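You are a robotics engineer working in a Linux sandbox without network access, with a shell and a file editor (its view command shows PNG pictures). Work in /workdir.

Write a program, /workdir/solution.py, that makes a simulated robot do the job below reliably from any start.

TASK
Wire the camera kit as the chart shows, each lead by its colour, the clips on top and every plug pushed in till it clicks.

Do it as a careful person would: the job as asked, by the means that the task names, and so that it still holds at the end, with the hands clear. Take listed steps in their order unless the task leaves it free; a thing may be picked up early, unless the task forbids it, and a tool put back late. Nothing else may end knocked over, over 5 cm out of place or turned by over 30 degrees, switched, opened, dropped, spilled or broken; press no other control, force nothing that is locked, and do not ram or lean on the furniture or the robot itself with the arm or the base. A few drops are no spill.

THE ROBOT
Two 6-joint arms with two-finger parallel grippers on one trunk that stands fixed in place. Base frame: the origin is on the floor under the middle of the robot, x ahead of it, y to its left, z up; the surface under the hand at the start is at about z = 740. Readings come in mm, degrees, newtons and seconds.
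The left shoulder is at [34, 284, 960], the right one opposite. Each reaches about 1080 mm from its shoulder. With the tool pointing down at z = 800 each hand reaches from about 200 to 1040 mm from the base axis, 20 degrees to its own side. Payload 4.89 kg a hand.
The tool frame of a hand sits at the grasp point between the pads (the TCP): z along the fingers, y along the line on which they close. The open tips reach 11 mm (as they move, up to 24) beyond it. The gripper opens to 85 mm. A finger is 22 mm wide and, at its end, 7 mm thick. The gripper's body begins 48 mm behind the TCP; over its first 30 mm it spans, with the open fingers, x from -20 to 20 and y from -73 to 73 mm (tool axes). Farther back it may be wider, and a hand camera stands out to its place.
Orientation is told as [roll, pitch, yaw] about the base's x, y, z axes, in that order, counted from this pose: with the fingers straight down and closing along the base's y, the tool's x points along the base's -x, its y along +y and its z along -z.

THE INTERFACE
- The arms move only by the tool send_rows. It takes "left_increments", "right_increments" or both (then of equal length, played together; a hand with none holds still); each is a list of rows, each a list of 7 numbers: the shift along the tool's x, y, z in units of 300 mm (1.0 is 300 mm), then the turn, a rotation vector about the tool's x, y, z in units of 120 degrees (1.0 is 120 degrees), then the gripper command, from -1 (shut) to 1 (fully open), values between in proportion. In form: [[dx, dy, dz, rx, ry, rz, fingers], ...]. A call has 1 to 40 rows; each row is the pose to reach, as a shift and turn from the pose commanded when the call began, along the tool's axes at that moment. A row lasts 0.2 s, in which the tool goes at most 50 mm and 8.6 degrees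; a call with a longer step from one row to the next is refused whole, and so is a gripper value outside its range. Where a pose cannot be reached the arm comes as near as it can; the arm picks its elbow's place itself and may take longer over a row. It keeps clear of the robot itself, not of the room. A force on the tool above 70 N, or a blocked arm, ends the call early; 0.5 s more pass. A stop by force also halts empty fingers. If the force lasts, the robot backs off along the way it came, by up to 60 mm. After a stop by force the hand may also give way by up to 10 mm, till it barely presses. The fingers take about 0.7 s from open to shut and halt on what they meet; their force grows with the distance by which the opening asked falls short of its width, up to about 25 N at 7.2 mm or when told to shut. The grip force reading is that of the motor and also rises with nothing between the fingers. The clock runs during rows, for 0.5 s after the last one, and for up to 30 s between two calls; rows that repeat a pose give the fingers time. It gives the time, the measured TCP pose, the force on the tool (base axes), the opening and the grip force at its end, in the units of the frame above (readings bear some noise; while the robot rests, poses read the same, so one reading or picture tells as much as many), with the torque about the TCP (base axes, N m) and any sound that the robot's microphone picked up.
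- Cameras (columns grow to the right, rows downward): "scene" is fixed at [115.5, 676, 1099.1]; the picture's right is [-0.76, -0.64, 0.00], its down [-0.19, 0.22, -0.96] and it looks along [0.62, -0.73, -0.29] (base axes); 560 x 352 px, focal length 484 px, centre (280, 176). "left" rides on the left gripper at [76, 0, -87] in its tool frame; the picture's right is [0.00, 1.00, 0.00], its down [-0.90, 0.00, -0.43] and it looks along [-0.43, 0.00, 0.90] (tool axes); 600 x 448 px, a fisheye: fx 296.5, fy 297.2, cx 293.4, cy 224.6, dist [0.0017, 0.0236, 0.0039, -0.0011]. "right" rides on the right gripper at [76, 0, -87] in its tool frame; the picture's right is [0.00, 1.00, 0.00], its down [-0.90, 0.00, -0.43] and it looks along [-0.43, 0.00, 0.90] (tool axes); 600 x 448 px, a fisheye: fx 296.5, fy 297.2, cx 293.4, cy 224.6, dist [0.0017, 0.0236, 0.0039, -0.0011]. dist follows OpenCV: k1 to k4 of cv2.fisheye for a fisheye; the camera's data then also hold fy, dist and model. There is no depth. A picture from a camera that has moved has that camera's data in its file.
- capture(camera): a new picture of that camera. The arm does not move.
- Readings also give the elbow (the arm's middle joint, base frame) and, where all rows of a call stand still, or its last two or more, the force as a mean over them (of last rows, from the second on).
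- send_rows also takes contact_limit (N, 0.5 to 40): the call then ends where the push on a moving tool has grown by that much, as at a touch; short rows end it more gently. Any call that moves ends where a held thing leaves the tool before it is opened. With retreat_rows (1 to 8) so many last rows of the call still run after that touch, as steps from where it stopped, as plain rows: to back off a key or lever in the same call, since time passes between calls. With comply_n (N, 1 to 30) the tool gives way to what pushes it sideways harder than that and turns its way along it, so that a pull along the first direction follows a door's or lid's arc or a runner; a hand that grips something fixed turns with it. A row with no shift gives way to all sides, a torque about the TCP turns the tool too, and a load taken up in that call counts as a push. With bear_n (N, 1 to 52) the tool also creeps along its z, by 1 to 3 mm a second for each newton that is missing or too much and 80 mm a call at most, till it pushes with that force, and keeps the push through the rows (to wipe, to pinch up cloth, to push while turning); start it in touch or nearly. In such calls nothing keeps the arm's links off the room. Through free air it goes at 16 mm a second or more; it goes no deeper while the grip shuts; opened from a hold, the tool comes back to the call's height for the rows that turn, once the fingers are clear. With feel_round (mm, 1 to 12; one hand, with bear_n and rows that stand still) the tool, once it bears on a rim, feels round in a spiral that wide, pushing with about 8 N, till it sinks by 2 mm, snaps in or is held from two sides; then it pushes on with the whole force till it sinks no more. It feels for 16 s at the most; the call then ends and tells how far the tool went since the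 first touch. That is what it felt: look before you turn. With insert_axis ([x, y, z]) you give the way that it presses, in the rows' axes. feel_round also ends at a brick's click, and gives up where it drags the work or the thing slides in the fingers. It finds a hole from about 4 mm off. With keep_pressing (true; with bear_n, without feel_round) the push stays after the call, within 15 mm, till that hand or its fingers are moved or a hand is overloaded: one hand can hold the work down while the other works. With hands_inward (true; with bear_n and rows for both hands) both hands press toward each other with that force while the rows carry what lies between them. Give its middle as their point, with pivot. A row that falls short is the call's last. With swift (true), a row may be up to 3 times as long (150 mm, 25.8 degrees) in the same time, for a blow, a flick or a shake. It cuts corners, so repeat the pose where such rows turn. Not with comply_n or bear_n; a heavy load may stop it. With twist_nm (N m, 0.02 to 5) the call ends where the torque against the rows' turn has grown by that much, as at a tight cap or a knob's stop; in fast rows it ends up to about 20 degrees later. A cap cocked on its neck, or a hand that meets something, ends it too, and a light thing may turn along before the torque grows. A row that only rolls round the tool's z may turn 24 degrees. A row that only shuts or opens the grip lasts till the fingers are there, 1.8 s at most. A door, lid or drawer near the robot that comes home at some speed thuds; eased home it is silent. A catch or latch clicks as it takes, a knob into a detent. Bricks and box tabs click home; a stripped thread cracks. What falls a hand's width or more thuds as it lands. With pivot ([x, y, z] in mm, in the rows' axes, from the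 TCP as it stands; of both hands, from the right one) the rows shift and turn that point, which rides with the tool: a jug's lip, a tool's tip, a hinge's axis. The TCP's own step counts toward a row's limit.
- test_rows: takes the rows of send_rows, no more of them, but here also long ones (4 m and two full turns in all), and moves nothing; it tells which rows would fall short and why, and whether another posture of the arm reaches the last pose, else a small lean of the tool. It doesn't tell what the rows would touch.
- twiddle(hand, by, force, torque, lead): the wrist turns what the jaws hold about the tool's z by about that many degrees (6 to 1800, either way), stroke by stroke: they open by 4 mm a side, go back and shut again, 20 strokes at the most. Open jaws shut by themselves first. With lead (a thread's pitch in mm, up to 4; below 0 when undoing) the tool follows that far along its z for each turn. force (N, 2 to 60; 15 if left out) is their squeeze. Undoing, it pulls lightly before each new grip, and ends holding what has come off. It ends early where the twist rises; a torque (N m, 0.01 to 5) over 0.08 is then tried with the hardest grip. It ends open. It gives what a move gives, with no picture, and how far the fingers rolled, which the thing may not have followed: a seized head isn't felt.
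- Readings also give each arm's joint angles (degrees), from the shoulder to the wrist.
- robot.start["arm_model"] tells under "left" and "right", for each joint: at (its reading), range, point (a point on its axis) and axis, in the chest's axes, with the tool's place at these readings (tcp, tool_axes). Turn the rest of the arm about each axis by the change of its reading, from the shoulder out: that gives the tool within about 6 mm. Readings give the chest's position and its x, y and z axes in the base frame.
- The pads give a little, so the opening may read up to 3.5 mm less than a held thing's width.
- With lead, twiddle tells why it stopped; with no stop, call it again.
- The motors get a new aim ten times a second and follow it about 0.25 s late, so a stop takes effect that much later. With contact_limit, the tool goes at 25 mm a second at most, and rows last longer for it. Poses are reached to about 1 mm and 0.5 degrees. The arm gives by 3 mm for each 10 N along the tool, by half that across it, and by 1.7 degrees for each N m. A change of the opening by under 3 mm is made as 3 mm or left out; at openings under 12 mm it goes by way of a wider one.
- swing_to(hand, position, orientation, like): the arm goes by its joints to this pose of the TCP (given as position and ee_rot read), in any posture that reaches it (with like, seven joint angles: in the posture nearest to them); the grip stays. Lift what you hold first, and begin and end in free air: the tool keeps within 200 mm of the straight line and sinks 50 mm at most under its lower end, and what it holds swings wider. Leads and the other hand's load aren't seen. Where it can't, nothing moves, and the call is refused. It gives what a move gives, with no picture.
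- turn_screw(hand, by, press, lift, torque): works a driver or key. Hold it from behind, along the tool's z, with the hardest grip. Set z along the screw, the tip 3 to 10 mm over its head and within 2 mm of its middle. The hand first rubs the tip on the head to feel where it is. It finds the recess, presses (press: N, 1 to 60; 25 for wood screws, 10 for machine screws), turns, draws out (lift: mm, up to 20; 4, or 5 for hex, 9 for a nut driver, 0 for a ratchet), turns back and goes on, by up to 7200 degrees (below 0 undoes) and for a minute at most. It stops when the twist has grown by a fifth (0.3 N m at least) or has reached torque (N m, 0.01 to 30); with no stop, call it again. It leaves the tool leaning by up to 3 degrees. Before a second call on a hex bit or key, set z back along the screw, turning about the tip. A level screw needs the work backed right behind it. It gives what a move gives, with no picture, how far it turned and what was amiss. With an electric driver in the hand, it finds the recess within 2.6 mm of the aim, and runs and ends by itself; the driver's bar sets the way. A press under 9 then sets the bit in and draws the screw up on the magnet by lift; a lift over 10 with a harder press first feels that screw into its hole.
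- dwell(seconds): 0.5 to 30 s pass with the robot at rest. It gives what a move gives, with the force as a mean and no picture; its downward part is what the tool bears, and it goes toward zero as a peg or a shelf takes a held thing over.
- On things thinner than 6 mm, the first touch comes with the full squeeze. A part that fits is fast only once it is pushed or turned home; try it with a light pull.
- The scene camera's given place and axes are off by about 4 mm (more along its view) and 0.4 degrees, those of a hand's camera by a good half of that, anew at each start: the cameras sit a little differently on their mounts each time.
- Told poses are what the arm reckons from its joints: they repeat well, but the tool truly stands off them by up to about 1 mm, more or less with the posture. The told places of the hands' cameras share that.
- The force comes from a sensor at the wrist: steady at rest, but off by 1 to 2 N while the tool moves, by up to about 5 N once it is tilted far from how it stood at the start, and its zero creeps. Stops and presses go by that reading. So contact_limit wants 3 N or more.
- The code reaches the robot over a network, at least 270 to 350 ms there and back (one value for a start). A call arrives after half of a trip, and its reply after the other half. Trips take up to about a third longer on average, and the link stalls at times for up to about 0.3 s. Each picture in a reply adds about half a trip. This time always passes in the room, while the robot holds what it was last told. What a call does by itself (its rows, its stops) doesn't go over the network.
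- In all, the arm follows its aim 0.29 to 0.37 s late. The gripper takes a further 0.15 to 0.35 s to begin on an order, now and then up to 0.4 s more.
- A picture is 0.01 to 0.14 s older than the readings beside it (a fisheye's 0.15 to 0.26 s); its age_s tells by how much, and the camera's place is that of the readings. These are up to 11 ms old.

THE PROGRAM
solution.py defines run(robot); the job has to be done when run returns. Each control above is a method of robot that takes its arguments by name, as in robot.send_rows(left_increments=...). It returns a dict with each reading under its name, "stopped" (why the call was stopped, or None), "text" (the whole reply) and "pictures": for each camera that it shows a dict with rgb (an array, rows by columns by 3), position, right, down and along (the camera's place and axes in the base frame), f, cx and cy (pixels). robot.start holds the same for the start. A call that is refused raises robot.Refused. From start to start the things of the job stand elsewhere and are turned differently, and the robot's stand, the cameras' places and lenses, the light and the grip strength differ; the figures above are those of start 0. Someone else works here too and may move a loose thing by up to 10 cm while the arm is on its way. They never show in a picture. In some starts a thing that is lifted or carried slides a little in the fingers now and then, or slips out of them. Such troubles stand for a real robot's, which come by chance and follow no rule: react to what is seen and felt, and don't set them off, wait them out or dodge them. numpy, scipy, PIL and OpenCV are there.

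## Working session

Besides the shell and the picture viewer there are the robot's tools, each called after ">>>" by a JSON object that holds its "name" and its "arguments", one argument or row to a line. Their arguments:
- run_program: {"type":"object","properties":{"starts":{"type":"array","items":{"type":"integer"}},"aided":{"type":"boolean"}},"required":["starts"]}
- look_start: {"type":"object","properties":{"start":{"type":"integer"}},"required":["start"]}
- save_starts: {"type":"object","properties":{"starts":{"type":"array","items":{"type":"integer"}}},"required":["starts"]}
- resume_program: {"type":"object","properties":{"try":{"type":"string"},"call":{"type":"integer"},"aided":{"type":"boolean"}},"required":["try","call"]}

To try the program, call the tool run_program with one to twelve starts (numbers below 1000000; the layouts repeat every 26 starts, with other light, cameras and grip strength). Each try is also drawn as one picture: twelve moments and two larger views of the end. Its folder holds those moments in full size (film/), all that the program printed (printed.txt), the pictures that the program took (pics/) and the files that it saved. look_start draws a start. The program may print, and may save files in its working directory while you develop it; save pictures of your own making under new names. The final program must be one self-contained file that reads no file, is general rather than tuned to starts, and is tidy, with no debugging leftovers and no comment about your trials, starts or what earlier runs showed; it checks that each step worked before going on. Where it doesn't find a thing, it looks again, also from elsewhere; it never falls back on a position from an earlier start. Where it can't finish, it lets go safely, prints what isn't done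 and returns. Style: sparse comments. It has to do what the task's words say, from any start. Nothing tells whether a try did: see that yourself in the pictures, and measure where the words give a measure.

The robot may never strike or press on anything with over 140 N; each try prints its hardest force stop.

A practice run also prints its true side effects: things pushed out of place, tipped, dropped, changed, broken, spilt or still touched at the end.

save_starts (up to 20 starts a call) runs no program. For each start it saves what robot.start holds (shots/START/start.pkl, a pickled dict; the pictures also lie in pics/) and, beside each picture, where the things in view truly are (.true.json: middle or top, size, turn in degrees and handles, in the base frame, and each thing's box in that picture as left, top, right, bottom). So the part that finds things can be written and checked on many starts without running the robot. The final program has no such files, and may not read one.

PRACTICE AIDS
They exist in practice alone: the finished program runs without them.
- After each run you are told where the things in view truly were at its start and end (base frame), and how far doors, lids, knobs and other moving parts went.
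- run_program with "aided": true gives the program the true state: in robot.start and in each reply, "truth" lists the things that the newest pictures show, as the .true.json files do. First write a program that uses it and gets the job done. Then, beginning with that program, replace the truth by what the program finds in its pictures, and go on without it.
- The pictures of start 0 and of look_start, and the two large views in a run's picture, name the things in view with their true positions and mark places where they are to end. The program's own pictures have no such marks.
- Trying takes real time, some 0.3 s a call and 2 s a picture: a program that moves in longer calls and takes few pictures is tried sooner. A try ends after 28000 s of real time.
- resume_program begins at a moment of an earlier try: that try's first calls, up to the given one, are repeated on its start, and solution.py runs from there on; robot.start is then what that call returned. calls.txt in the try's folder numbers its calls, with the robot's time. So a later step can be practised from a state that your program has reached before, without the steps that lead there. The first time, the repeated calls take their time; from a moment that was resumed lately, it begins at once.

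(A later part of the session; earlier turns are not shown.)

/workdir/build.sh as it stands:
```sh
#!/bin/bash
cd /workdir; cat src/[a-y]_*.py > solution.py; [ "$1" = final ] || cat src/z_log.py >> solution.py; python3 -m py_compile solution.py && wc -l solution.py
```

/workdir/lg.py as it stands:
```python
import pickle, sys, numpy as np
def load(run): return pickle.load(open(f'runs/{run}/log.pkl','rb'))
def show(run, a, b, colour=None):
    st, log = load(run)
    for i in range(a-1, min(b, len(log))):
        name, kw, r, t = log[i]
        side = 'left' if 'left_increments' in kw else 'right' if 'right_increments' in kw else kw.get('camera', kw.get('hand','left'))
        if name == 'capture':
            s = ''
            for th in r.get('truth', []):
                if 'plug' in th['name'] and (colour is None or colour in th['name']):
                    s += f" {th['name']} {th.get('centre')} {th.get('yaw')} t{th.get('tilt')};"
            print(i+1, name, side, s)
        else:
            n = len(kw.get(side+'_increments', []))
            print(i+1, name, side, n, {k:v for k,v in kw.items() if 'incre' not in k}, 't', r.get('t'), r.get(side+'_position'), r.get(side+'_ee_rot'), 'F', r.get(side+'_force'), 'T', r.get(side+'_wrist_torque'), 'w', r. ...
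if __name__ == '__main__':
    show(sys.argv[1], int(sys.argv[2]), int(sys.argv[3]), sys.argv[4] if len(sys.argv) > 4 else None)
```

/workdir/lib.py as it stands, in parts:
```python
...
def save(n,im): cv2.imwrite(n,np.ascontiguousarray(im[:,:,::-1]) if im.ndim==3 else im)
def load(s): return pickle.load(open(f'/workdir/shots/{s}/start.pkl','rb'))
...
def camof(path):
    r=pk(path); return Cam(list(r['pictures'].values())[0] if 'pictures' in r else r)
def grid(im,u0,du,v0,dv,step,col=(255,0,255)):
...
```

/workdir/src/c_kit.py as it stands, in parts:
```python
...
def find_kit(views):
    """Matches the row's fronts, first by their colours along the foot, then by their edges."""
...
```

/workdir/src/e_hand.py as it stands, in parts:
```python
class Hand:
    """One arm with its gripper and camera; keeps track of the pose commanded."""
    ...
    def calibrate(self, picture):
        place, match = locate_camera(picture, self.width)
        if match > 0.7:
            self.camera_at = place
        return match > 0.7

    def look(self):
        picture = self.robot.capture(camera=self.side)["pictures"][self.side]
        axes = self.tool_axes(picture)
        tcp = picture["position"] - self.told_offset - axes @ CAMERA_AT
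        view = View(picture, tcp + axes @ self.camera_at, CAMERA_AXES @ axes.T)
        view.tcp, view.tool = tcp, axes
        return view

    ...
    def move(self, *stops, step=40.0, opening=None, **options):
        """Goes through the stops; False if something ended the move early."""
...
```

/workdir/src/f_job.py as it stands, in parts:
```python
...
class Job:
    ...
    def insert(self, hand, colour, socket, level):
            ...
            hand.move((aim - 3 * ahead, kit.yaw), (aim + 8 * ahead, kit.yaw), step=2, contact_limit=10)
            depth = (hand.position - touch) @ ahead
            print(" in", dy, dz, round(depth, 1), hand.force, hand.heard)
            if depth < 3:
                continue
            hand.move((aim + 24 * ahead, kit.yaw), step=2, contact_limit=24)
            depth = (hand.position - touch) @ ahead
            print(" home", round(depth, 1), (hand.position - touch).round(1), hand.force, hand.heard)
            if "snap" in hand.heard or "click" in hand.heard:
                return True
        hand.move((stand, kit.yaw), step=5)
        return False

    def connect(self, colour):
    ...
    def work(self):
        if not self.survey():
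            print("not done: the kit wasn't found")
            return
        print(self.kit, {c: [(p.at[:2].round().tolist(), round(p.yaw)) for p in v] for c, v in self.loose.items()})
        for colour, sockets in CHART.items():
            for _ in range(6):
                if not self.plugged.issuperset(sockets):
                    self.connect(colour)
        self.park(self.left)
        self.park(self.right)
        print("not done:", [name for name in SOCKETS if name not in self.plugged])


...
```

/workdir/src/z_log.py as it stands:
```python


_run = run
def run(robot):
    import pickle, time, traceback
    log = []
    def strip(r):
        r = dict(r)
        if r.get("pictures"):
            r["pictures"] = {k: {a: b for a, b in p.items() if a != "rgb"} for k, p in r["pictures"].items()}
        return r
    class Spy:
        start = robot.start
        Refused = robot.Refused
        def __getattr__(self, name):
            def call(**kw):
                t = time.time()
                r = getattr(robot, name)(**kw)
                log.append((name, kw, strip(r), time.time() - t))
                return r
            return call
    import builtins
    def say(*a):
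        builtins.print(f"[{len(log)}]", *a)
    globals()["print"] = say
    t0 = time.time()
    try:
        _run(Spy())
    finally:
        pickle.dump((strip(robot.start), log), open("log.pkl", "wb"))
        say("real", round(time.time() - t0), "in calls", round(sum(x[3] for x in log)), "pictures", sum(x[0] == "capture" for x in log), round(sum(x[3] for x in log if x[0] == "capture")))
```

```bash
cd /workdir && cat > rp.py <<'EOF'
"""Offline replay helpers: pictures of a run by call number."""
import glob, pickle, re, cv2, numpy as np
exec(''.join(open(f).read() for f in sorted(glob.glob('/workdir/src/[a-y]_*.py'))))
import lib
def rgb(path): return cv2.imread(path)[:, :, ::-1].copy()
class Run:
    def __init__(s, name):
        s.name = name; d = f'/workdir/runs/{name}'
        s.start, s.log = pickle.load(open(d + '/log.pkl', 'rb'))
        files = [f for f in sorted(glob.glob(d + '/pics/*.png')) if '/000_' not in f]
        calls = [i + 1 for i, x in enumerate(s.log) if x[0] == 'capture']
        s.files = dict(zip(calls, files)); s.calls = calls
        for c in s.start['pictures']: s.start['pictures'][c]['rgb'] = rgb(f'{d}/pics/000_{c}.png')
        s.hands = {}
        for side in ('left', 'right'):
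            h = Hand(s, side); h.calibrate(s.start['pictures'][side]); s.hands[side] = h
        s._kit = None
    def capture(s, camera):
        r = dict(s.log[s.cur - 1][2]); r['pictures'] = {camera: dict(r['pictures'][camera], rgb=rgb(s.files[s.cur]))}
        return r
    def view(s, call):
        s.cur = call; side = s.log[call - 1][1]['camera']
        return s.hands[side].look()
    def truth(s, call): return s.log[call - 1][2].get('truth', [])
    @property
    def kit(s):
        if s._kit is None: s._kit = find_kit([s.view(c) for c in s.calls[:2]])
        return s._kit
def sheet(ims, cols, path, labels=None):
    ims = [np.ascontiguousarray(i) for i in ims]
    if labels:
        for i, l in zip(ims, labels): cv2.putText(i, str(l), (4, 16), 0, .55, (255, 255, 255), 3); cv2.putText(i, str(l), (4, 16), 0, .55, (0, 0, 0), 1)
    while len(ims) % cols: ims.append(np.zeros_like(ims[0]))
    lib.save(path, np.vstack([np.hstack(ims[i:i + cols]) for i in range(0, len(ims), cols)]))
if __name__ == '__main__':
    import sys
    ims = []; lab = []
    for a in sys.argv[1:]:
        n, cs = a.split(':'); r = Run(n)
        for c in cs.split(','):
            ims.append(rgb(r.files[int(c)])[::-1, ::-1]); lab.append(f'{n} {c}')
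    sheet(ims, 2 if len(ims) < 5 else 3, 'v/s.png', lab)
EOF
python3 rp.py 009_start0:64,74,79 009_start1:50,60,102
```

```text
(no output)
```

View /workdir/v/s.png

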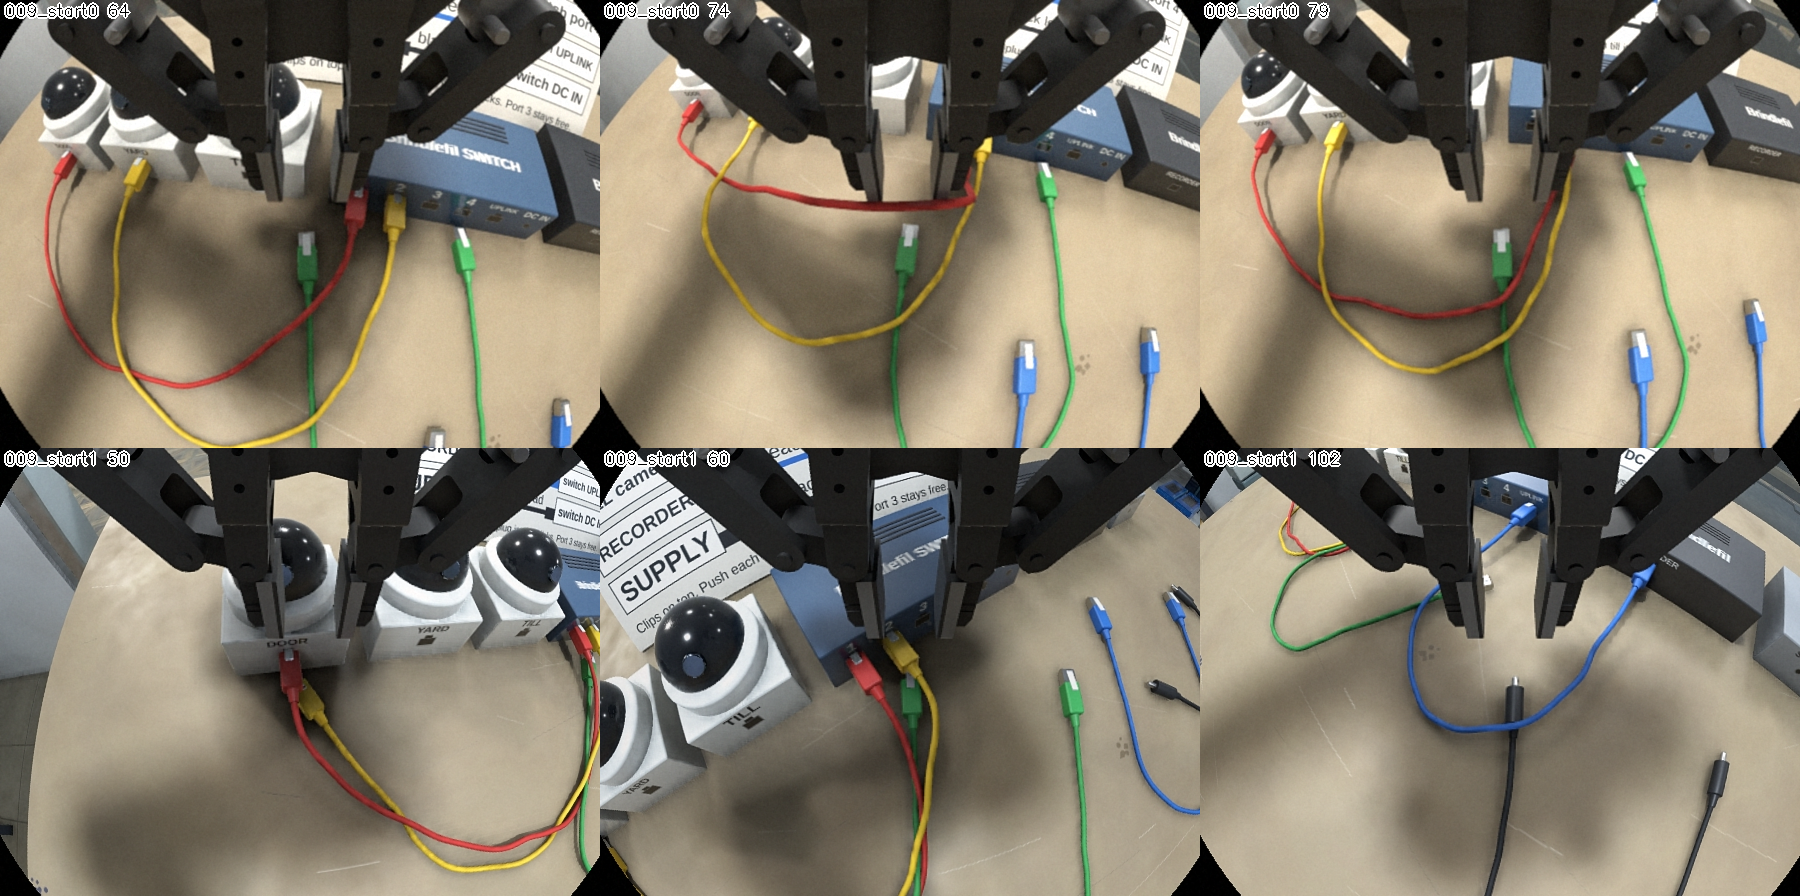

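```bash
cd /workdir && python3 - <<'EOF'
s=open('src/z_log.py').read()
s=s.replace('''        builtins.print(f"[{len(log)}]", *a)''','''        with open("say.txt", "a") as f:
            builtins.print(f"[{len(log)}]", *a, file=f)
        if "not done" in str(a[0]) or a[0] == "real":
            builtins.print(*a)''')
open('src/z_log.py','w').write(s)
s=open('src/f_job.py').read()
s=s.replace('''            if "snap" in hand.heard or "click" in hand.heard:
''','''            if "snap" in hand.heard or "click" in hand.heard:
                if hand.force @ ahead < -4:
                    hand.move((hand.at + 0.3 * (hand.force @ ahead) * ahead, kit.yaw))
                    print(" eased", hand.force)
''')
s=s.replace("for _ in range(6):","for _ in range(4):")
open('src/f_job.py','w').write(s)
EOF
./build.sh
```

```text
842 solution.py
```

>>> {"name": "run_program", "arguments": {
  "starts": [3,4,5,6,7,8,9,10,11,12,13,14],
  "aided": true
}}

```text
start 3: the program ran to its end; ended at 405 s after 216 calls; force stops 0; side effects: none; picture: runs/010_start3/film.png
truly, at the start (base frame, mm): red lead middle [572.0, 109.0, 744.0]; red plug middle [705.0, 190.0, 746.0], turned -81.0 degrees; red plug middle [694.0, 49.0, 746.0], turned -84.0 degrees; yellow lead middle [528.0, 427.0, 743.0]; yellow plug middle [662.0, 476.0, 746.0], turned -97.0 degrees; yellow plug middle [648.0, 349.0, 746.0], turned -97.0 degrees; green lead middle [621.0, 6.0, 744.0]; green plug middle [710.0, 116.0, 746.0], turned -69.0 degrees; green plug middle [765.0, 2.0, 746.0], turned -66.0 degrees; blue lead middle [622.0, -119.0, 743.0]; blue plug middle [740.0, -37.0, 747.0], turned -83.0 degrees; blue plug middle [758.0, -168.0, 746.0], turned -83.0 degrees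; black lead middle [553.0, -111.0, 745.0]; black plug middle [694.0, -92.0, 747.0], turned -104.0 degrees; black plug middle [653.0, -210.0, 746.0], turned -109.0 degrees
truly, at the end (base frame, mm): red lead middle [715.0, 277.0, 751.0]; red plug middle [818.0, 440.0, 766.0], turned -90.0 degrees; red plug middle [818.0, 145.0, 766.0], turned -90.0 degrees; yellow lead middle [698.0, 238.0, 751.0]; yellow plug middle [818.0, 335.0, 766.0], turned -90.0 degrees; yellow plug middle [819.0, 116.0, 766.0], turned -90.0 degrees; green lead middle [693.0, 140.0, 752.0]; green plug middle [818.0, 230.0, 766.0], turned -90.0 degrees; green plug middle [819.0, 58.0, 766.0], turned -90.0 degrees; blue lead middle [692.0, -39.0, 751.0]; blue plug middle [819.0, 27.0, 766.0], turned -90.0 degrees; blue plug middle [819.0, -105.0, 766.0], turned -90.0 degrees; black lead middle [707.0, -151.0, 753.0]; black plug middle [816.0, -8.0, 767.0], turned -89.0 degrees; black plug middle [817.0, -292.0, 766.0], turned -90.0 degrees
not done: []
real 900 in calls 875 pictures 43 117

start 4: the program ran to its end; ended at 350 s after 195 calls; force stops 0; side effects: none; picture: runs/010_start4/film.png
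truly, at the start (base frame, mm): red lead middle [668.0, 51.0, 744.0]; red plug middle [789.0, 128.0, 746.0], turned -84.0 degrees; red plug middle [802.0, 0.0, 746.0], turned -84.0 degrees; yellow lead middle [570.0, 165.0, 743.0]; yellow plug middle [673.0, 265.0, 746.0], turned -72.0 degrees; yellow plug middle [712.0, 143.0, 746.0], turned -72.0 degrees; green lead middle [579.0, -55.0, 743.0]; green plug middle [689.0, 36.0, 746.0], turned -77.0 degrees; green plug middle [718.0, -89.0, 746.0], turned -77.0 degrees; blue lead middle [656.0, -184.0, 743.0]; blue plug middle [792.0, -141.0, 746.0], turned -99.0 degrees; blue plug middle [772.0, -268.0, 746.0], turned -99.0 degrees; black lead middle [542.0, -213.0, 744.0]; black plug middle [684.0, -219.0, 746.0], turned -119.0 degrees; black plug middle [621.0, -330.0, 746.0], turned -119.0 degrees
truly, at the end (base frame, mm): red lead middle [661.0, 197.0, 750.0]; red plug middle [817.0, 338.0, 766.0], turned -85.0 degrees; red plug middle [655.0, -22.0, 747.0], turned -166.0 degrees; yellow lead middle [646.0, 62.0, 749.0]; yellow plug middle [693.0, 204.0, 746.0], turned -54.0 degrees; yellow plug middle [819.0, 16.0, 766.0], turned -90.0 degrees; green lead middle [693.0, 41.0, 754.0]; green plug middle [818.0, 130.0, 766.0], turned -90.0 degrees; green plug middle [818.0, -42.0, 766.0], turned -90.0 degrees; blue lead middle [691.0, -137.0, 751.0]; blue plug middle [819.0, -73.0, 766.0], turned -90.0 degrees; blue plug middle [819.0, -205.0, 766.0], turned -90.0 degrees; black lead middle [622.0, -374.0, 746.0]; black plug middle [574.0, -207.0, 747.0], turned -16.0 degrees; black plug middle [817.0, -392.0, 766.0], turned -90.0 degrees
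not done: ['YARD', 'DC IN']
real 725 in calls 702 pictures 35 99

start 5: the program ran to its end; ended at 340 s after 174 calls; force stops 0; side effects: none; picture: runs/010_start5/film.png
truly, at the start (base frame, mm): red lead middle [609.0, 45.0, 744.0]; red plug middle [748.0, 83.0, 746.0], turned -100.0 degrees; red plug middle [723.0, -40.0, 746.0], turned -101.0 degrees; yellow lead middle [673.0, 314.0, 743.0]; yellow plug middle [816.0, 308.0, 746.0], turned -119.0 degrees; yellow plug middle [755.0, 196.0, 746.0], turned -119.0 degrees; green lead middle [680.0, 16.0, 743.0]; green plug middle [830.0, 61.0, 746.0], turned -97.0 degrees; green plug middle [782.0, -63.0, 746.0], turned -91.0 degrees; blue lead middle [635.0, -303.0, 743.0]; blue plug middle [737.0, -202.0, 746.0], turned -72.0 degrees; blue plug middle [776.0, -324.0, 746.0], turned -72.0 degrees; black lead middle [692.0, -474.0, 743.0]; black plug middle [789.0, -371.0, 746.0], turned -70.0 degrees; black plug middle [832.0, -491.0, 746.0], turned -70.0 degrees
truly, at the end (base frame, mm): red lead middle [760.0, 135.0, 754.0]; red plug middle [869.0, 290.0, 766.0], turned -90.0 degrees; red plug middle [868.0, -5.0, 766.0], turned -91.0 degrees; yellow lead middle [745.0, 118.0, 749.0]; yellow plug middle [820.0, 305.0, 746.0], turned -48.0 degrees; yellow plug middle [869.0, -34.0, 766.0], turned -90.0 degrees; green lead middle [743.0, -9.0, 751.0]; green plug middle [868.0, 80.0, 766.0], turned -90.0 degrees; green plug middle [869.0, -92.0, 766.0], turned -90.0 degrees; blue lead middle [742.0, -185.0, 750.0]; blue plug middle [868.0, -123.0, 766.0], turned -90.0 degrees; blue plug middle [869.0, -255.0, 766.0], turned -90.0 degrees; black lead middle [757.0, -298.0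, 752.0]; black plug middle [867.0, -158.0, 766.0], turned -90.0 degrees; black plug middle [867.0, -442.0, 766.0], turned -90.0 degrees
not done: ['YARD']
real 671 in calls 642 pictures 39 110

start 6: the program ran to its end; ended at 411 s after 222 calls; force stops 0; side effects: none; picture: runs/010_start6/film.png
truly, at the start (base frame, mm): red lead middle [604.0, 158.0, 744.0]; red plug middle [721.0, 236.0, 746.0], turned -80.0 degrees; red plug middle [743.0, 111.0, 746.0], turned -86.0 degrees; yellow lead middle [570.0, 520.0, 743.0]; yellow plug middle [714.0, 517.0, 746.0], turned -118.0 degrees; yellow plug middle [654.0, 404.0, 746.0], turned -118.0 degrees; green lead middle [582.0, 58.0, 744.0]; green plug middle [727.0, 68.0, 747.0], turned -115.0 degrees; green plug middle [672.0, -52.0, 746.0], turned -109.0 degrees; blue lead middle [531.0, -72.0, 744.0]; blue plug middle [635.0, 41.0, 747.0], turned -67.0 degrees; blue plug middle [669.0, -103.0, 746.0], turned -75.0 degrees; black lead middle [566.0, -243.0, 743.0]; black plug middle [674.0, -151.0, 746.0], turned -76.0 degrees; black plug middle [704.0, -276.0, 746.0], turned -76.0 degrees
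truly, at the end (base frame, mm): red lead middle [565.0, 406.0, 749.0]; red plug middle [769.0, 490.0, 766.0], turned -90.0 degrees; red plug middle [532.0, 296.0, 746.0], turned -56.0 degrees; yellow lead middle [647.0, 278.0, 751.0]; yellow plug middle [768.0, 385.0, 766.0], turned -90.0 degrees; yellow plug middle [768.0, 166.0, 766.0], turned -90.0 degrees; green lead middle [494.0, 129.0, 743.0]; green plug middle [531.0, 273.0, 753.0], turned -94.0 degrees; green plug middle [654.0, -17.0, 746.0], turned -130.0 degrees; blue lead middle [641.0, 15.0, 752.0]; blue plug middle [768.0, 77.0, 766.0], turned -90.0 degrees; blue plug middle [769.0, -55.0, 766.0], turned -90.0 degrees; black lead middle [657.0, -96.0, 752.0]; black plug middle [767.0, 42.0, 766.0], turned -90.0 degrees; black plug middle [767.0, -242.0, 766.0], turned -90.0 degrees
not done: ['TILL', 'port 1', 'port 4']
real 830 in calls 799 pictures 40 105

start 7: the program ran to its end; ended at 410 s after 215 calls; force stops 0; side effects: none; picture: runs/010_start7/film.png
truly, at the start (base frame, mm): red lead middle [703.0, 214.0, 743.0]; red plug middle [842.0, 247.0, 746.0], turned -103.0 degrees; red plug middle [813.0, 122.0, 746.0], turned -103.0 degrees; yellow lead middle [662.0, 532.0, 743.0]; yellow plug middle [799.0, 575.0, 746.0], turned -99.0 degrees; yellow plug middle [779.0, 449.0, 746.0], turned -99.0 degrees; green lead middle [718.0, 116.0, 744.0]; green plug middle [840.0, 191.0, 746.0], turned -85.0 degrees; green plug middle [851.0, 64.0, 746.0], turned -85.0 degrees; blue lead middle [608.0, -52.0, 743.0]; blue plug middle [733.0, 18.0, 746.0], turned -87.0 degrees; blue plug middle [740.0, -110.0, 746.0], turned -87.0 degrees; black lead middle [595.0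, -99.0, 744.0]; black plug middle [733.0, -65.0, 746.0], turned -101.0 degrees; black plug middle [707.0, -170.0, 746.0], turned -96.0 degrees
truly, at the end (base frame, mm): red lead middle [740.0, 333.0, 746.0]; red plug middle [817.0, 514.0, 746.0], turned -42.0 degrees; red plug middle [868.0, 196.0, 766.0], turned -93.0 degrees; yellow lead middle [747.0, 278.0, 753.0]; yellow plug middle [868.0, 385.0, 766.0], turned -90.0 degrees; yellow plug middle [868.0, 166.0, 766.0], turned -90.0 degrees; green lead middle [743.0, 190.0, 751.0]; green plug middle [868.0, 280.0, 766.0], turned -90.0 degrees; green plug middle [868.0, 108.0, 766.0], turned -91.0 degrees; blue lead middle [742.0, 16.0, 751.0]; blue plug middle [868.0, 77.0, 766.0], turned -90.0 degrees; blue plug middle [869.0, -55.0, 766.0], turned -90.0 degrees; black lead middle [740.0, -317.0, 746.0]; black plug middle [867.0, -242.0, 766.0], turned -89.0 degrees; black plug middle [743.0, -250.0, 747.0], turned 15.0 degrees
not done: ['DC IN']
real 841 in calls 822 pictures 41 109

start 8: the program ran to its end; ended at 208 s after 112 calls; force stops 0; side effects: none; picture: runs/010_start8/film.png
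truly, at the start (base frame, mm): red lead middle [662.0, 49.0, 747.0]; red plug middle [799.0, 109.0, 746.0], turned -100.0 degrees; red plug middle [776.0, -17.0, 746.0], turned -100.0 degrees; yellow lead middle [523.0, 125.0, 744.0]; yellow plug middle [621.0, 245.0, 746.0], turned -60.0 degrees; yellow plug middle [654.0, 116.0, 746.0], turned -62.0 degrees; green lead middle [558.0, -12.0, 743.0]; green plug middle [665.0, 40.0, 747.0], turned -101.0 degrees; green plug middle [703.0, -72.0, 746.0], turned -89.0 degrees; blue lead middle [660.0, -245.0, 744.0]; blue plug middle [751.0, -135.0, 746.0], turned -66.0 degrees; blue plug middle [803.0, -252.0, 746.0], turned -66.0 degrees; black lead middle [596.0, -312.0, 743.0]; black plug middle [715.0, -235.0, 746.0], turned -84.0 degrees; black plug middle [728.0, -363.0, 746.0], turned -84.0 degrees
truly, at the end (base frame, mm): red lead middle [710.0, 185.0, 756.0]; red plug middle [819.0, 340.0, 766.0], turned -90.0 degrees; red plug middle [819.0, 45.0, 766.0], turned -90.0 degrees; yellow lead middle [527.0, 125.0, 744.0]; yellow plug middle [621.0, 245.0, 746.0], turned -60.0 degrees; yellow plug middle [663.0, 116.0, 746.0], turned -66.0 degrees; green lead middle [561.0, -4.0, 744.0]; green plug middle [669.0, 101.0, 747.0], turned -71.0 degrees; green plug middle [703.0, -72.0, 746.0], turned -90.0 degrees; blue lead middle [691.0, -145.0, 751.0]; blue plug middle [819.0, -73.0, 766.0], turned -90.0 degrees; blue plug middle [819.0, -205.0, 766.0], turned -90.0 degrees; black lead middle [707.0, -248.0, 752.0]; black plug middle [817.0, -108.0, 766.0], turned -90.0 degrees; black plug middle [817.0, -392.0, 766.0], turned -90.0 degrees
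not done: ['YARD', 'TILL', 'port 2', 'port 4']
real 400 in calls 377 pictures 30 82

start 9: the program ran to its end; ended at 369 s after 199 calls; force stops 0; side effects: none; picture: runs/010_start9/film.png
truly, at the start (base frame, mm): red lead middle [684.0, 348.0, 743.0]; red plug middle [827.0, 349.0, 746.0], turned -116.0 degrees; red plug middle [772.0, 234.0, 746.0], turned -116.0 degrees; yellow lead middle [708.0, 288.0, 748.0]; yellow plug middle [789.0, 405.0, 747.0], turned -62.0 degrees; yellow plug middle [848.0, 292.0, 746.0], turned -62.0 degrees; green lead middle [692.0, -52.0, 744.0]; green plug middle [783.0, 60.0, 746.0], turned -65.0 degrees; green plug middle [834.0, -58.0, 746.0], turned -67.0 degrees; blue lead middle [604.0, -27.0, 744.0]; blue plug middle [684.0, 91.0, 746.0], turned -62.0 degrees; blue plug middle [748.0, -21.0, 746.0], turned -61.0 degrees; black lead middle [682.0, -189.0, 744.0]; black plug middle [822.0, -169.0, 746.0], turned -108.0 degrees; black plug middle [782.0, -291.0, 746.0], turned -109.0 degrees
truly, at the end (base frame, mm): red lead middle [759.0, 342.0, 751.0]; red plug middle [868.0, 490.0, 766.0], turned -90.0 degrees; red plug middle [868.0, 195.0, 766.0], turned -91.0 degrees; yellow lead middle [686.0, 187.0, 748.0]; yellow plug middle [676.0, 356.0, 746.0], turned -25.0 degrees; yellow plug middle [868.0, 166.0, 766.0], turned -90.0 degrees; green lead middle [763.0, 144.0, 754.0]; green plug middle [868.0, 280.0, 766.0], turned -89.0 degrees; green plug middle [868.0, 107.0, 766.0], turned -88.0 degrees; blue lead middle [547.0, -91.0, 743.0]; blue plug middle [605.0, 69.0, 746.0], turned -31.0 degrees; blue plug middle [658.0, -67.0, 746.0], turned -34.0 degrees; black lead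 middle [768.0, -73.0, 752.0]; black plug middle [866.0, 42.0, 765.0], turned -90.0 degrees; black plug middle [867.0, -242.0, 766.0], turned -90.0 degrees
not done: ['YARD', 'UPLINK', 'RECORDER']
real 813 in calls 790 pictures 36 97

start 10: the program ran to its end; ended at 273 s after 154 calls; force stops 0; side effects: none; picture: runs/010_start10/film.png
truly, at the start (base frame, mm): red lead middle [557.0, 25.0, 744.0]; red plug middle [669.0, 109.0, 746.0], turned -80.0 degrees; red plug middle [698.0, -12.0, 747.0], turned -81.0 degrees; yellow lead middle [557.0, 234.0, 743.0]; yellow plug middle [690.0, 286.0, 746.0], turned -95.0 degrees; yellow plug middle [679.0, 158.0, 746.0], turned -95.0 degrees; green lead middle [661.0, 12.0, 743.0]; green plug middle [775.0, 100.0, 746.0], turned -79.0 degrees; green plug middle [799.0, -26.0, 746.0], turned -78.0 degrees; blue lead middle [651.0, -132.0, 743.0]; blue plug middle [782.0, -73.0, 746.0], turned -92.0 degrees; blue plug middle [777.0, -201.0, 746.0], turned -92.0 degrees; black lead middle [524.0, -384.0, 743.0]; black plug middle [646.0, -312.0, 746.0], turned -86.0 degrees; black plug middle [654.0, -440.0, 746.0], turned -86.0 degrees
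truly, at the end (base frame, mm): red lead middle [666.0, 207.0, 753.0]; red plug middle [818.0, 339.0, 766.0], turned -86.0 degrees; red plug middle [679.0, -7.0, 747.0], turned -162.0 degrees; yellow lead middle [620.0, 47.0, 747.0]; yellow plug middle [615.0, 188.0, 746.0], turned -46.0 degrees; yellow plug middle [818.0, 16.0, 766.0], turned -90.0 degrees; green lead middle [688.0, 28.0, 746.0]; green plug middle [818.0, 130.0, 766.0], turned -90.0 degrees; green plug middle [805.0, -53.0, 746.0], turned -90.0 degrees; blue lead middle [674.0, -143.0, 746.0]; blue plug middle [782.0, -73.0, 746.0], turned -93.0 degrees; blue plug middle [818.0, -205.0, 765.0], turned -90.0 degrees; black lead middle [707.0, -248.0, 752.0]; black plug middle [817.0, -108.0, 766.0], turned -90.0 degrees; black plug middle [817.0, -392.0, 766.0], turned -90.0 degrees
not done: ['YARD', 'port 4', 'UPLINK']
real 619 in calls 587 pictures 35 96

start 11: the program ran to its end; ended at 303 s after 163 calls; force stops 0; side effects: none; picture: runs/010_start11/film.png
truly, at the start (base frame, mm): red lead middle [682.0, 71.0, 744.0]; red plug middle [773.0, 115.0, 746.0], turned -70.0 degrees; red plug middle [816.0, -5.0, 746.0], turned -70.0 degrees; yellow lead middle [562.0, 208.0, 743.0]; yellow plug middle [694.0, 262.0, 746.0], turned -94.0 degrees; yellow plug middle [685.0, 135.0, 746.0], turned -94.0 degrees; green lead middle [673.0, -168.0, 744.0]; green plug middle [770.0, -66.0, 746.0], turned -69.0 degrees; green plug middle [818.0, -184.0, 746.0], turned -70.0 degrees; blue lead middle [556.0, -123.0, 743.0]; blue plug middle [682.0, -56.0, 746.0], turned -88.0 degrees; blue plug middle [685.0, -183.0, 746.0], turned -88.0 degrees; black lead middle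 [609.0, -363.0, 743.0]; black plug middle [694.0, -258.0, 746.0], turned -69.0 degrees; black plug middle [750.0, -355.0, 746.0], turned -61.0 degrees
truly, at the end (base frame, mm): red lead middle [784.0, 230.0, 757.0]; red plug middle [869.0, 340.0, 766.0], turned -90.0 degrees; red plug middle [868.0, 46.0, 766.0], turned -93.0 degrees; yellow lead middle [747.0, 124.0, 750.0]; yellow plug middle [867.0, 235.0, 766.0], turned -90.0 degrees; yellow plug middle [868.0, 16.0, 766.0], turned -90.0 degrees; green lead middle [743.0, 47.0, 752.0]; green plug middle [869.0, 130.0, 766.0], turned -90.0 degrees; green plug middle [869.0, -42.0, 766.0], turned -90.0 degrees; blue lead middle [742.0, -143.0, 751.0]; blue plug middle [869.0, -73.0, 766.0], turned -90.0 degrees; blue plug middle [869.0, -205.0, 766.0], turned -90.0 degrees; black lead middle [757.0, -248.0, 752.0]; black plug middle [867.0, -108.0, 766.0], turned -90.0 degrees
not done: []
real 612 in calls 593 pictures 37 105

start 12: the program ran to its end; ended at 343 s after 187 calls; force stops 0; side effects: none; picture: runs/010_start12/film.png
truly, at the start (base frame, mm): red lead middle [727.0, 163.0, 748.0]; red plug middle [841.0, 247.0, 746.0], turned -82.0 degrees; red plug middle [859.0, 120.0, 747.0], turned -82.0 degrees; yellow lead middle [647.0, 305.0, 743.0]; yellow plug middle [788.0, 326.0, 746.0], turned -108.0 degrees; yellow plug middle [748.0, 204.0, 746.0], turned -108.0 degrees; green lead middle [667.0, 33.0, 743.0]; green plug middle [790.0, 106.0, 746.0], turned -86.0 degrees; green plug middle [800.0, -22.0, 746.0], turned -86.0 degrees; blue lead middle [698.0, -117.0, 743.0]; blue plug middle [833.0, -69.0, 746.0], turned -97.0 degrees; blue plug middle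 [817.0, -196.0, 746.0], turned -97.0 degrees; black lead middle [693.0, -282.0, 743.0]; black plug middle [832.0, -252.0, 746.0], turned -104.0 degrees; black plug middle [800.0, -376.0, 746.0], turned -104.0 degrees
truly, at the end (base frame, mm): red lead middle [719.0, 296.0, 750.0]; red plug middle [868.0, 389.0, 766.0], turned -87.0 degrees; red plug middle [795.0, 140.0, 747.0], turned -131.0 degrees; yellow lead middle [747.0, 175.0, 752.0]; yellow plug middle [868.0, 285.0, 766.0], turned -90.0 degrees; yellow plug middle [868.0, 66.0, 766.0], turned -90.0 degrees; green lead middle [743.0, 94.0, 752.0]; green plug middle [869.0, 180.0, 766.0], turned -90.0 degrees; green plug middle [868.0, 8.0, 766.0], turned -90.0 degrees; blue lead middle [742.0, -85.0, 750.0]; blue plug middle [869.0, -23.0, 766.0], turned -90.0 degrees; blue plug middle [869.0, -155.0, 766.0], turned -90.0 degrees; black lead middle [757.0, -198.0, 752.0]; black plug middle [867.0, -58.0, 766.0], turned -90.0 degrees; black plug middle [867.0, -342.0, 766.0], turned -90.0 degrees
not done: []
real 665 in calls 644 pictures 37 101

start 13: the program ran to its end; ended at 400 s after 209 calls; force stops 0; side effects: none; picture: runs/010_start13/film.png
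truly, at the start (base frame, mm): red lead middle [568.0, 215.0, 744.0]; red plug middle [714.0, 250.0, 746.0], turned -103.0 degrees; red plug middle [665.0, 102.0, 747.0], turned -114.0 degrees; yellow lead middle [642.0, 477.0, 743.0]; yellow plug middle [785.0, 463.0, 746.0], turned -122.0 degrees; yellow plug middle [717.0, 354.0, 746.0], turned -122.0 degrees; green lead middle [659.0, 87.0, 743.0]; green plug middle [801.0, 89.0, 746.0], turned -116.0 degrees; green plug middle [747.0, -27.0, 746.0], turned -116.0 degrees; blue lead middle [597.0, -138.0, 743.0]; blue plug middle [722.0, -68.0, 746.0], turned -87.0 degrees; blue plug middle [728.0, -196.0, 746.0], turned -87.0 degrees; black lead middle [536.0, -296.0, 743.0]; black plug middle [669.0, -248.0, 746.0], turned -97.0 degrees; black plug middle [654.0, -375.0, 746.0], turned -97.0 degrees
truly, at the end (base frame, mm): red lead middle [641.0, 353.0, 747.0]; red plug middle [818.0, 390.0, 766.0], turned -90.0 degrees; red plug middle [654.0, 185.0, 752.0], turned -143.0 degrees; yellow lead middle [697.0, 175.0, 754.0]; yellow plug middle [818.0, 285.0, 766.0], turned -90.0 degrees; yellow plug middle [818.0, 66.0, 766.0], turned -90.0 degrees; green lead middle [694.0, 102.0, 751.0]; green plug middle [819.0, 180.0, 766.0], turned -90.0 degrees; green plug middle [819.0, 8.0, 766.0], turned -90.0 degrees; blue lead middle [692.0, -86.0, 750.0]; blue plug middle [819.0, -23.0, 766.0], turned -90.0 degrees; blue plug middle [818.0, -155.0, 766.0], turned -90.0 degrees; black lead middle [707.0, -199.0, 752.0]; black plug middle [817.0, -58.0, 766.0], turned -90.0 degrees
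not done: ['port 1']
real 834 in calls 804 pictures 39 108

start 14: the program ran to its end; ended at 377 s after 200 calls; force stops 0; side effects: none; picture: runs/010_start14/film.png
truly, at the start (base frame, mm): red lead middle [638.0, 27.0, 743.0]; red plug middle [755.0, 111.0, 746.0], turned -81.0 degrees; red plug middle [775.0, -16.0, 746.0], turned -81.0 degrees; yellow lead middle [651.0, 247.0, 743.0]; yellow plug middle [741.0, 358.0, 746.0], turned -66.0 degrees; yellow plug middle [794.0, 241.0, 746.0], turned -66.0 degrees; green lead middle [636.0, -196.0, 745.0]; green plug middle [733.0, -91.0, 747.0], turned -69.0 degrees; green plug middle [781.0, -213.0, 746.0], turned -73.0 degrees; blue lead middle [652.0, -199.0, 744.0]; blue plug middle [781.0, -144.0, 746.0], turned -93.0 degrees; blue plug middle [776.0, -274.0, 746.0], turned -90.0 degrees; black lead middle [530.0, -393.0, 743.0]; black plug middle [652.0, -323.0, 746.0], turned -87.0 degrees; black plug middle [659.0, -451.0, 746.0], turned -87.0 degrees
truly, at the end (base frame, mm): red lead middle [714.0, 177.0, 752.0]; red plug middle [818.0, 340.0, 766.0], turned -90.0 degrees; red plug middle [818.0, 45.0, 766.0], turned -91.0 degrees; yellow lead middle [698.0, 138.0, 751.0]; yellow plug middle [818.0, 235.0, 766.0], turned -90.0 degrees; yellow plug middle [819.0, 16.0, 766.0], turned -90.0 degrees; green lead middle [708.0, 3.0, 756.0]; green plug middle [819.0, 130.0, 766.0], turned -90.0 degrees; green plug middle [819.0, -42.0, 766.0], turned -90.0 degrees; blue lead middle [709.0, -93.0, 750.0]; blue plug middle [818.0, -73.0, 766.0], turned -90.0 degrees; blue plug middle [819.0, -205.0, 766.0], turned -90.0 degrees; black lead middle [707.0, -248.0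, 751.0]; black plug middle [817.0, -108.0, 766.0], turned -90.0 degrees; black plug middle [817.0, -392.0, 766.0], turned -90.0 degrees
not done: []
real 770 in calls 751 pictures 43 117
```

```bash
cd /workdir; for s in 3 4 5 6 7 8 9 10 11 12 13 14; do echo "== $s"; grep -a -v -E "^\[[0-9]+\]  (in 0 0 [4-7]|home 1.*snap|eased)|seen.*(0\.[89][0-9]?|1\.0)$|Kit|clutter 0 False|real" runs/010_start$s/say.txt | cut -c1-110;  python3 lg.py 010_start$s 1 300 | grep -a -E "pop|thud|click|left the|leaves|slip|slid" | cut -c1-330; done
```

```text
== 3
[32]  home 10.3 [10.3 -0.1  0.2] [ 0.2 -0.2  1.4] 
[34]  in 0 2.5 5.6 [-7.3  1.  -3.4] 
[35]  home 10.5 [10.5  0.   0.5] [-1.7 -0.4 -2.9] 
[37]  in 0 -2.5 2.7 [-1.6 -0.1 -0.5] 
[39]  in 2.5 0 2.8 [-0.9  0.1 -0.1] 
[41]  in -2.5 0 2.4 [-0.9  0.   0. ] 
[64] yellow port 2 [672.7 324.2 746. ] -12 0.87 clutter 5 False
[80] yellow YARD [662.4 457.8 746. ] 70 0.87 clutter 1 False
[127] blue UPLINK [779.2  40.5 746. ] -18 0.8 clutter 144 True
[139] blue UPLINK [708.3  65.8 746. ] 28 0.8 clutter 164 False
[203]  in 0 0 2.3 [-0.4  0.6  0.2] 
[205]  in 0 2.5 3.5 [-0.5  0.5 -1.4] 
[206]  home 8.0 [8.  0.4 1.1] [-0.5 -0.1  0.1] 
[208]  in 0 -2.5 2.1 [-1.1 -0.1  0.3] 
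[210]  in 2.5 0 2.8 [-0.6 -0.6  0.4] 
[212]  in -2.5 0 3.8 [-0.5  3.6  2.3] 
[216] not done: []
46 send_rows left 5 {} t 93.4 [679.2, 144.8, 864.6] [0.1, -0.1, 0.1] F [0.0, -0.1, -0.5] T [0.03, 0.01, 0.0] w 21.7 thud | None
== 4
[6] red DOOR [783.  127.3 746. ] 7 0.86 clutter 6 False
[22] red port 1 [764.6  23.3 746. ] -40 0.88 clutter 1 False
[36] yellow port 2 [706.4 140.9 746. ] 15 0.81 clutter 152 False
[46] yellow port 2 [641.2 120.7 746. ] 17 0.82 clutter 234 False
[70] yellow YARD [701.9 212.  746. ] 35 0.88 clutter 129 False
[80] green TILL [678.5  99.6 746. ] 31 0.82 clutter 275 False
[149] black DC IN [ 695.1 -206.5  746.5] -38 0.69 clutter 246 False
[159] black DC IN [ 638.5 -169.1  746.5] -27 0.92 clutter 171 False
[186] black DC IN [ 594.  -142.4  746.5] 72 0.92 clutter 153 False
[195] not done: ['YARD', 'DC IN']
45 send_rows left 1 {} t 85.7 [649.4, 126.0, 863.8] [-0.1, -0.3, 15.3] F [0.4, -0.4, 0.2] T [0.08, 0.07, 0.0] w 22.0 pop | None
== 5
[6] red DOOR [742.1  83.5 746. ] -9 0.88 clutter 139 False
[16] red DOOR [674.6 102.3 746. ] -11 0.89 clutter 57 False
[77] yellow YARD [815.7 301.5 746. ] 40 0.87 clutter 148 False
[77] no free hold on the yellow lead
[79] yellow YARD [815.4 301.6 746. ] 40 0.87 clutter 146 False
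[79] no free hold on the yellow lead
[81] yellow YARD [815.5 301.9 746. ] 40 0.87 clutter 144 False
[81] no free hold on the yellow lead
[174] not done: ['YARD']
== 6
[23] red port 1 [721.  131.5 746. ] -32 0.89 clutter 260 False
[33] red port 1 [689.5 196.8 746. ] -23 0.91 clutter 244 False
[43] red port 1 [650.5 264.3 746. ] -10 0.9 clutter 230 False
[70] yellow YARD [707.8 493.2 746. ] 57 0.78 clutter 220 False
[80] yellow YARD [668.4 435.1 746. ] 56 0.84 clutter 1 False
[94] green TILL [622.9 296.8 746. ] -17 0.9 clutter 267 False
[94] no free hold on the green lead
[96] green TILL [622.3 296.4 746. ] -16 0.89 clutter 272 False
[106] green TILL [573.3 259.7 746. ] -18 0.85 clutter 399 False
[118] green TILL [542.5 238.3 746. ] -31 0.89 clutter 252 False
[142]  home 10.0 [10.  -0.4 -0.2] [-1.4 -0.3 -2. ] 
[144]  in 0 2.5 6.2 [-4.3  1.7  0.3] 
[145]  home 11.3 [11.3 -0.1  1.6] [-1.5  0.8 -0.3] 
[147]  in 0 -2.5 3.0 [-1.3  0.7 -1. ] 
[149]  in 2.5 0 2.9 [-1.1  0.5 -0.5] 
[151]  in -2.5 0 2.9 [-0.9  0.8  0.6] 
[222] not done: ['TILL', 'port 1', 'port 4']
== 7
[35] yellow port 2 [772.9 449.2 746. ] -10 0.85 clutter 128 False
[45] yellow port 2 [707.8 464.2 746. ] -9 0.86 clutter 141 False
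[71] yellow YARD [763.6 518.2 746. ] 58 0.85 clutter 1 False
[102] green TILL [844.7 253.8 746. ] 11 0.88 clutter 1 False
[158]  home 5.3 [ 5.3 -0.4 -0.2] [-13.2  -3.5   1.9] 
[160]  in 0 2.5 5.0 [-0.5  0.9 -2.3] 
[161]  home 5.5 [ 5.5 -0.3  0.3] [-13.9  -2.1  -4.6] 
[163]  in 0 -2.5 4.0 [1.8 0.4 1.7] 
[164]  home 5.8 [ 5.8 -0.2 -2. ] [-18.4  -2.7   8.8] 
[166]  in 2.5 0 0.9 [-2.1 -0.4 -0.3] 
[168]  in -2.5 0 0.9 [-0.8  0.4 -1.4] 
[177] black SUPPLY [769.7 -47.5 746.5] -58 0.74 clutter 274 False
[206] black DC IN [ 806.3 -219.1  746.5] 45 0.81 clutter 33 False
[215] not done: ['DC IN']
43 send_rows left 5 {} t 86.5 [723.6, 458.6, 865.3] [0.4, 0.1, -10.2] F [0.3, -0.6, -0.2] T [0.08, 0.02, 0.0] w 21.9 pop | None
== 8
[36] yellow port 2 [653.3 111.  746. ] 25 0.85 clutter 310 False
[36] no free hold on the yellow lead
[38] yellow port 2 [652.8 110.6 746. ] 26 0.86 clutter 315 False
[38] no free hold on the yellow lead
[40] yellow port 2 [653.1 110.8 746. ] 26 0.85 clutter 320 False
[40] no free hold on the yellow lead
[42] yellow port 2 [653.4 111.  746. ] 26 0.85 clutter 321 False
[42] no free hold on the yellow lead
[44] green TILL [659.8  97.3 746. ] 17 0.87 clutter 338 False
[44] no free hold on the green lead
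[46] green TILL [659.5  97.3 746. ] 17 0.87 clutter 339 False
[46] no free hold on the green lead
[48] green TILL [660.1  97.4 746. ] 17 0.87 clutter 337 False
[48] no free hold on the green lead
[50] green TILL [659.6  97.3 746. ] 17 0.87 clutter 335 False
[50] no free hold on the green lead
[112] not done: ['YARD', 'TILL', 'port 2', 'port 4']
== 9
[52] yellow YARD [775.4 491.9 746. ] 62 0.84 clutter 20 False
[62] yellow YARD [740.2 427.7 746. ] 65 0.69 clutter 110 False
[72] yellow YARD [701.9 374.8 746. ] 52 0.82 clutter 146 False
[99] green port 4 [848.6 -49.4 746. ] -18 0.89 clutter 2 False
[115] blue RECORDER [754.1 158.4 746. ] 69 0.85 clutter 165 False
[125] blue RECORDER [726.1  98.6 746. ] 67 0.82 clutter 363 False
[138] blue RECORDER [680.7  57.2 746. ] 79 0.88 clutter 62 False
[150] blue RECORDER [671.5 -13.  746. ] 66 0.89 clutter 98 False
[170]  home 5.6 [ 5.6  0.4 -1.3] [-16.4  -1.7  -1.6] 
[172]  in 0 2.5 -0.1 [-0.7  0.2  0.5] 
[174]  in 0 -2.5 0.4 [-0.1 -0.6  2.9] 
[176]  in 2.5 0 0.7 [-0.8 -0.6  0.2] 
[178]  in -2.5 0 4.3 [ 2.1  3.6 -1.4] 
[179]  home 9.0 [ 9.  -0.  -1.1] [-9.   7.4 -1. ] snap
[199] not done: ['YARD', 'UPLINK', 'RECORDER']
== 10
[36] yellow port 2 [675.8 157.5 746. ] -2 0.87 clutter 155 False
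[63] yellow YARD [706.4 250.1 746. ] 35 0.88 clutter 64 False
[73] yellow YARD [652.8 215.3 746. ] 42 0.86 clutter 136 False
[99] green port 4 [800.4 -52.6 746. ] 0 0.89 clutter 97 False
[99] no free hold on the green lead
[101] green port 4 [800.2 -52.5 746. ] 0 0.9 clutter 87 False
[101] no free hold on the green lead
[103] green port 4 [799.9 -52.6 746. ] 0 0.9 clutter 82 False
[103] no free hold on the green lead
[119] blue UPLINK [776.8 -72.4 746. ] -3 0.89 clutter 136 False
[119] no free hold on the blue lead
[121] blue UPLINK [776.3 -72.4 746. ] -3 0.89 clutter 128 False
[121] no free hold on the blue lead
[123] blue UPLINK [775.9 -72.5 746. ] -3 0.89 clutter 125 False
[123] no free hold on the blue lead
[154] not done: ['YARD', 'port 4', 'UPLINK']
41 send_rows left 7 {} t 81.4 [615.7, 159.0, 767.6] [0.3, 0.0, -1.3] F [0.4, 0.7, -0.1] T [-0.08, 0.01, -0.01] w 14.1 pop | None
== 11
[31]  in 0 0 1.9 [-0.4  1.2  1. ] 
[33]  in 0 2.5 6.6 [-4.3 -0.2 -2.8] 
[55] yellow YARD [733.2 196.8 746. ] 33 0.86 clutter 3 False
[65]  home 11.0 [11.   0.3 -0.9] [-3.1  3.  -1.4] 
[67]  in 0 2.5 6.5 [-5.1  1.2 -2.4] 
[163] not done: []
== 12
[23] red port 1 [850.  133.7 746. ] -31 0.86 clutter 0 True
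[47] yellow port 2 [741.1 204.3 746. ] -19 0.86 clutter 37 False
[57] yellow port 2 [675.6 223.4 746. ] -18 0.82 clutter 149 False
[187] not done: []
52 send_rows left 7 {} t 100.8 [679.9, 225.7, 767.5] [-0.1, 0.3, -19.0] F [0.3, -0.5, 0.1] T [0.09, 0.04, 0.0] w 13.9 pop | None
== 13
[31]  home 9.7 [ 9.7 -0.1  0.1] [-1.7 -0.6  0.2] 
[33]  in 0 2.5 5.2 [-0.4  0.3 -3.5] 
[34]  home 8.4 [ 8.4 -0.1  0.5] [-2.3  0.  -3.9] 
[36]  in 0 -2.5 1.9 [-0.6  0.   1.1] 
[38]  in 2.5 0 0.7 [-0.8  0.4 -0.2] 
[40]  in -2.5 0 0.5 [-1.7  0.  -0.5] 
[49] red port 1 [729.   97.7 746. ] -47 0.89 clutter 21 False
[59] red port 1 [679.9 148.9 746. ] -48 0.89 clutter 113 False
[86] yellow YARD [752.6 375.  746. ] 49 0.86 clutter 45 False
[181]  in 0 0 1.3 [-0.6  0.2  2.1] 
[183]  in 0 2.5 1.3 [-0.8 -1.6 -2.5] 
[185]  in 0 -2.5 0.8 [-1.3  0.2 -0.2] 
[187]  in 2.5 0 2.3 [-0.7 -3.   0.5] 
[189]  in -2.5 0 4.4 [ 2.2  4.  -0.4] 
[209] not done: ['port 1']
46 send_rows left 8 {} t 95.7 [700.5, 313.7, 979.4] [-0.2, -11.9, -0.1] F [-0.1, 0.3, -0.9] T [-0.06, -0.06, -0.03] w 22.0 thud | None
== 14
[38] yellow port 2 [787.7 239.8 746. ] 26 0.8 clutter 19 False
[48] yellow port 2 [725.5 209.6 746. ] 24 0.85 clutter 1 False
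[120]  in 0 0 1.7 [-1.   0.6 -0.4] 
[122]  in 0 2.5 1.2 [-0.5  0.3 -0.4] 
[124]  in 0 -2.5 3.9 [ 1.   0.8 -2.8] 
[125]  home 5.4 [ 5.4  0.6 -4. ] [-1.   0.4 -2. ] 
[127]  in 2.5 0 1.2 [-1.2  0.9 -0.5] 
[129]  in -2.5 0 1.3 [ 0.3  0.9 -0.2] 
[200] not done: []
```

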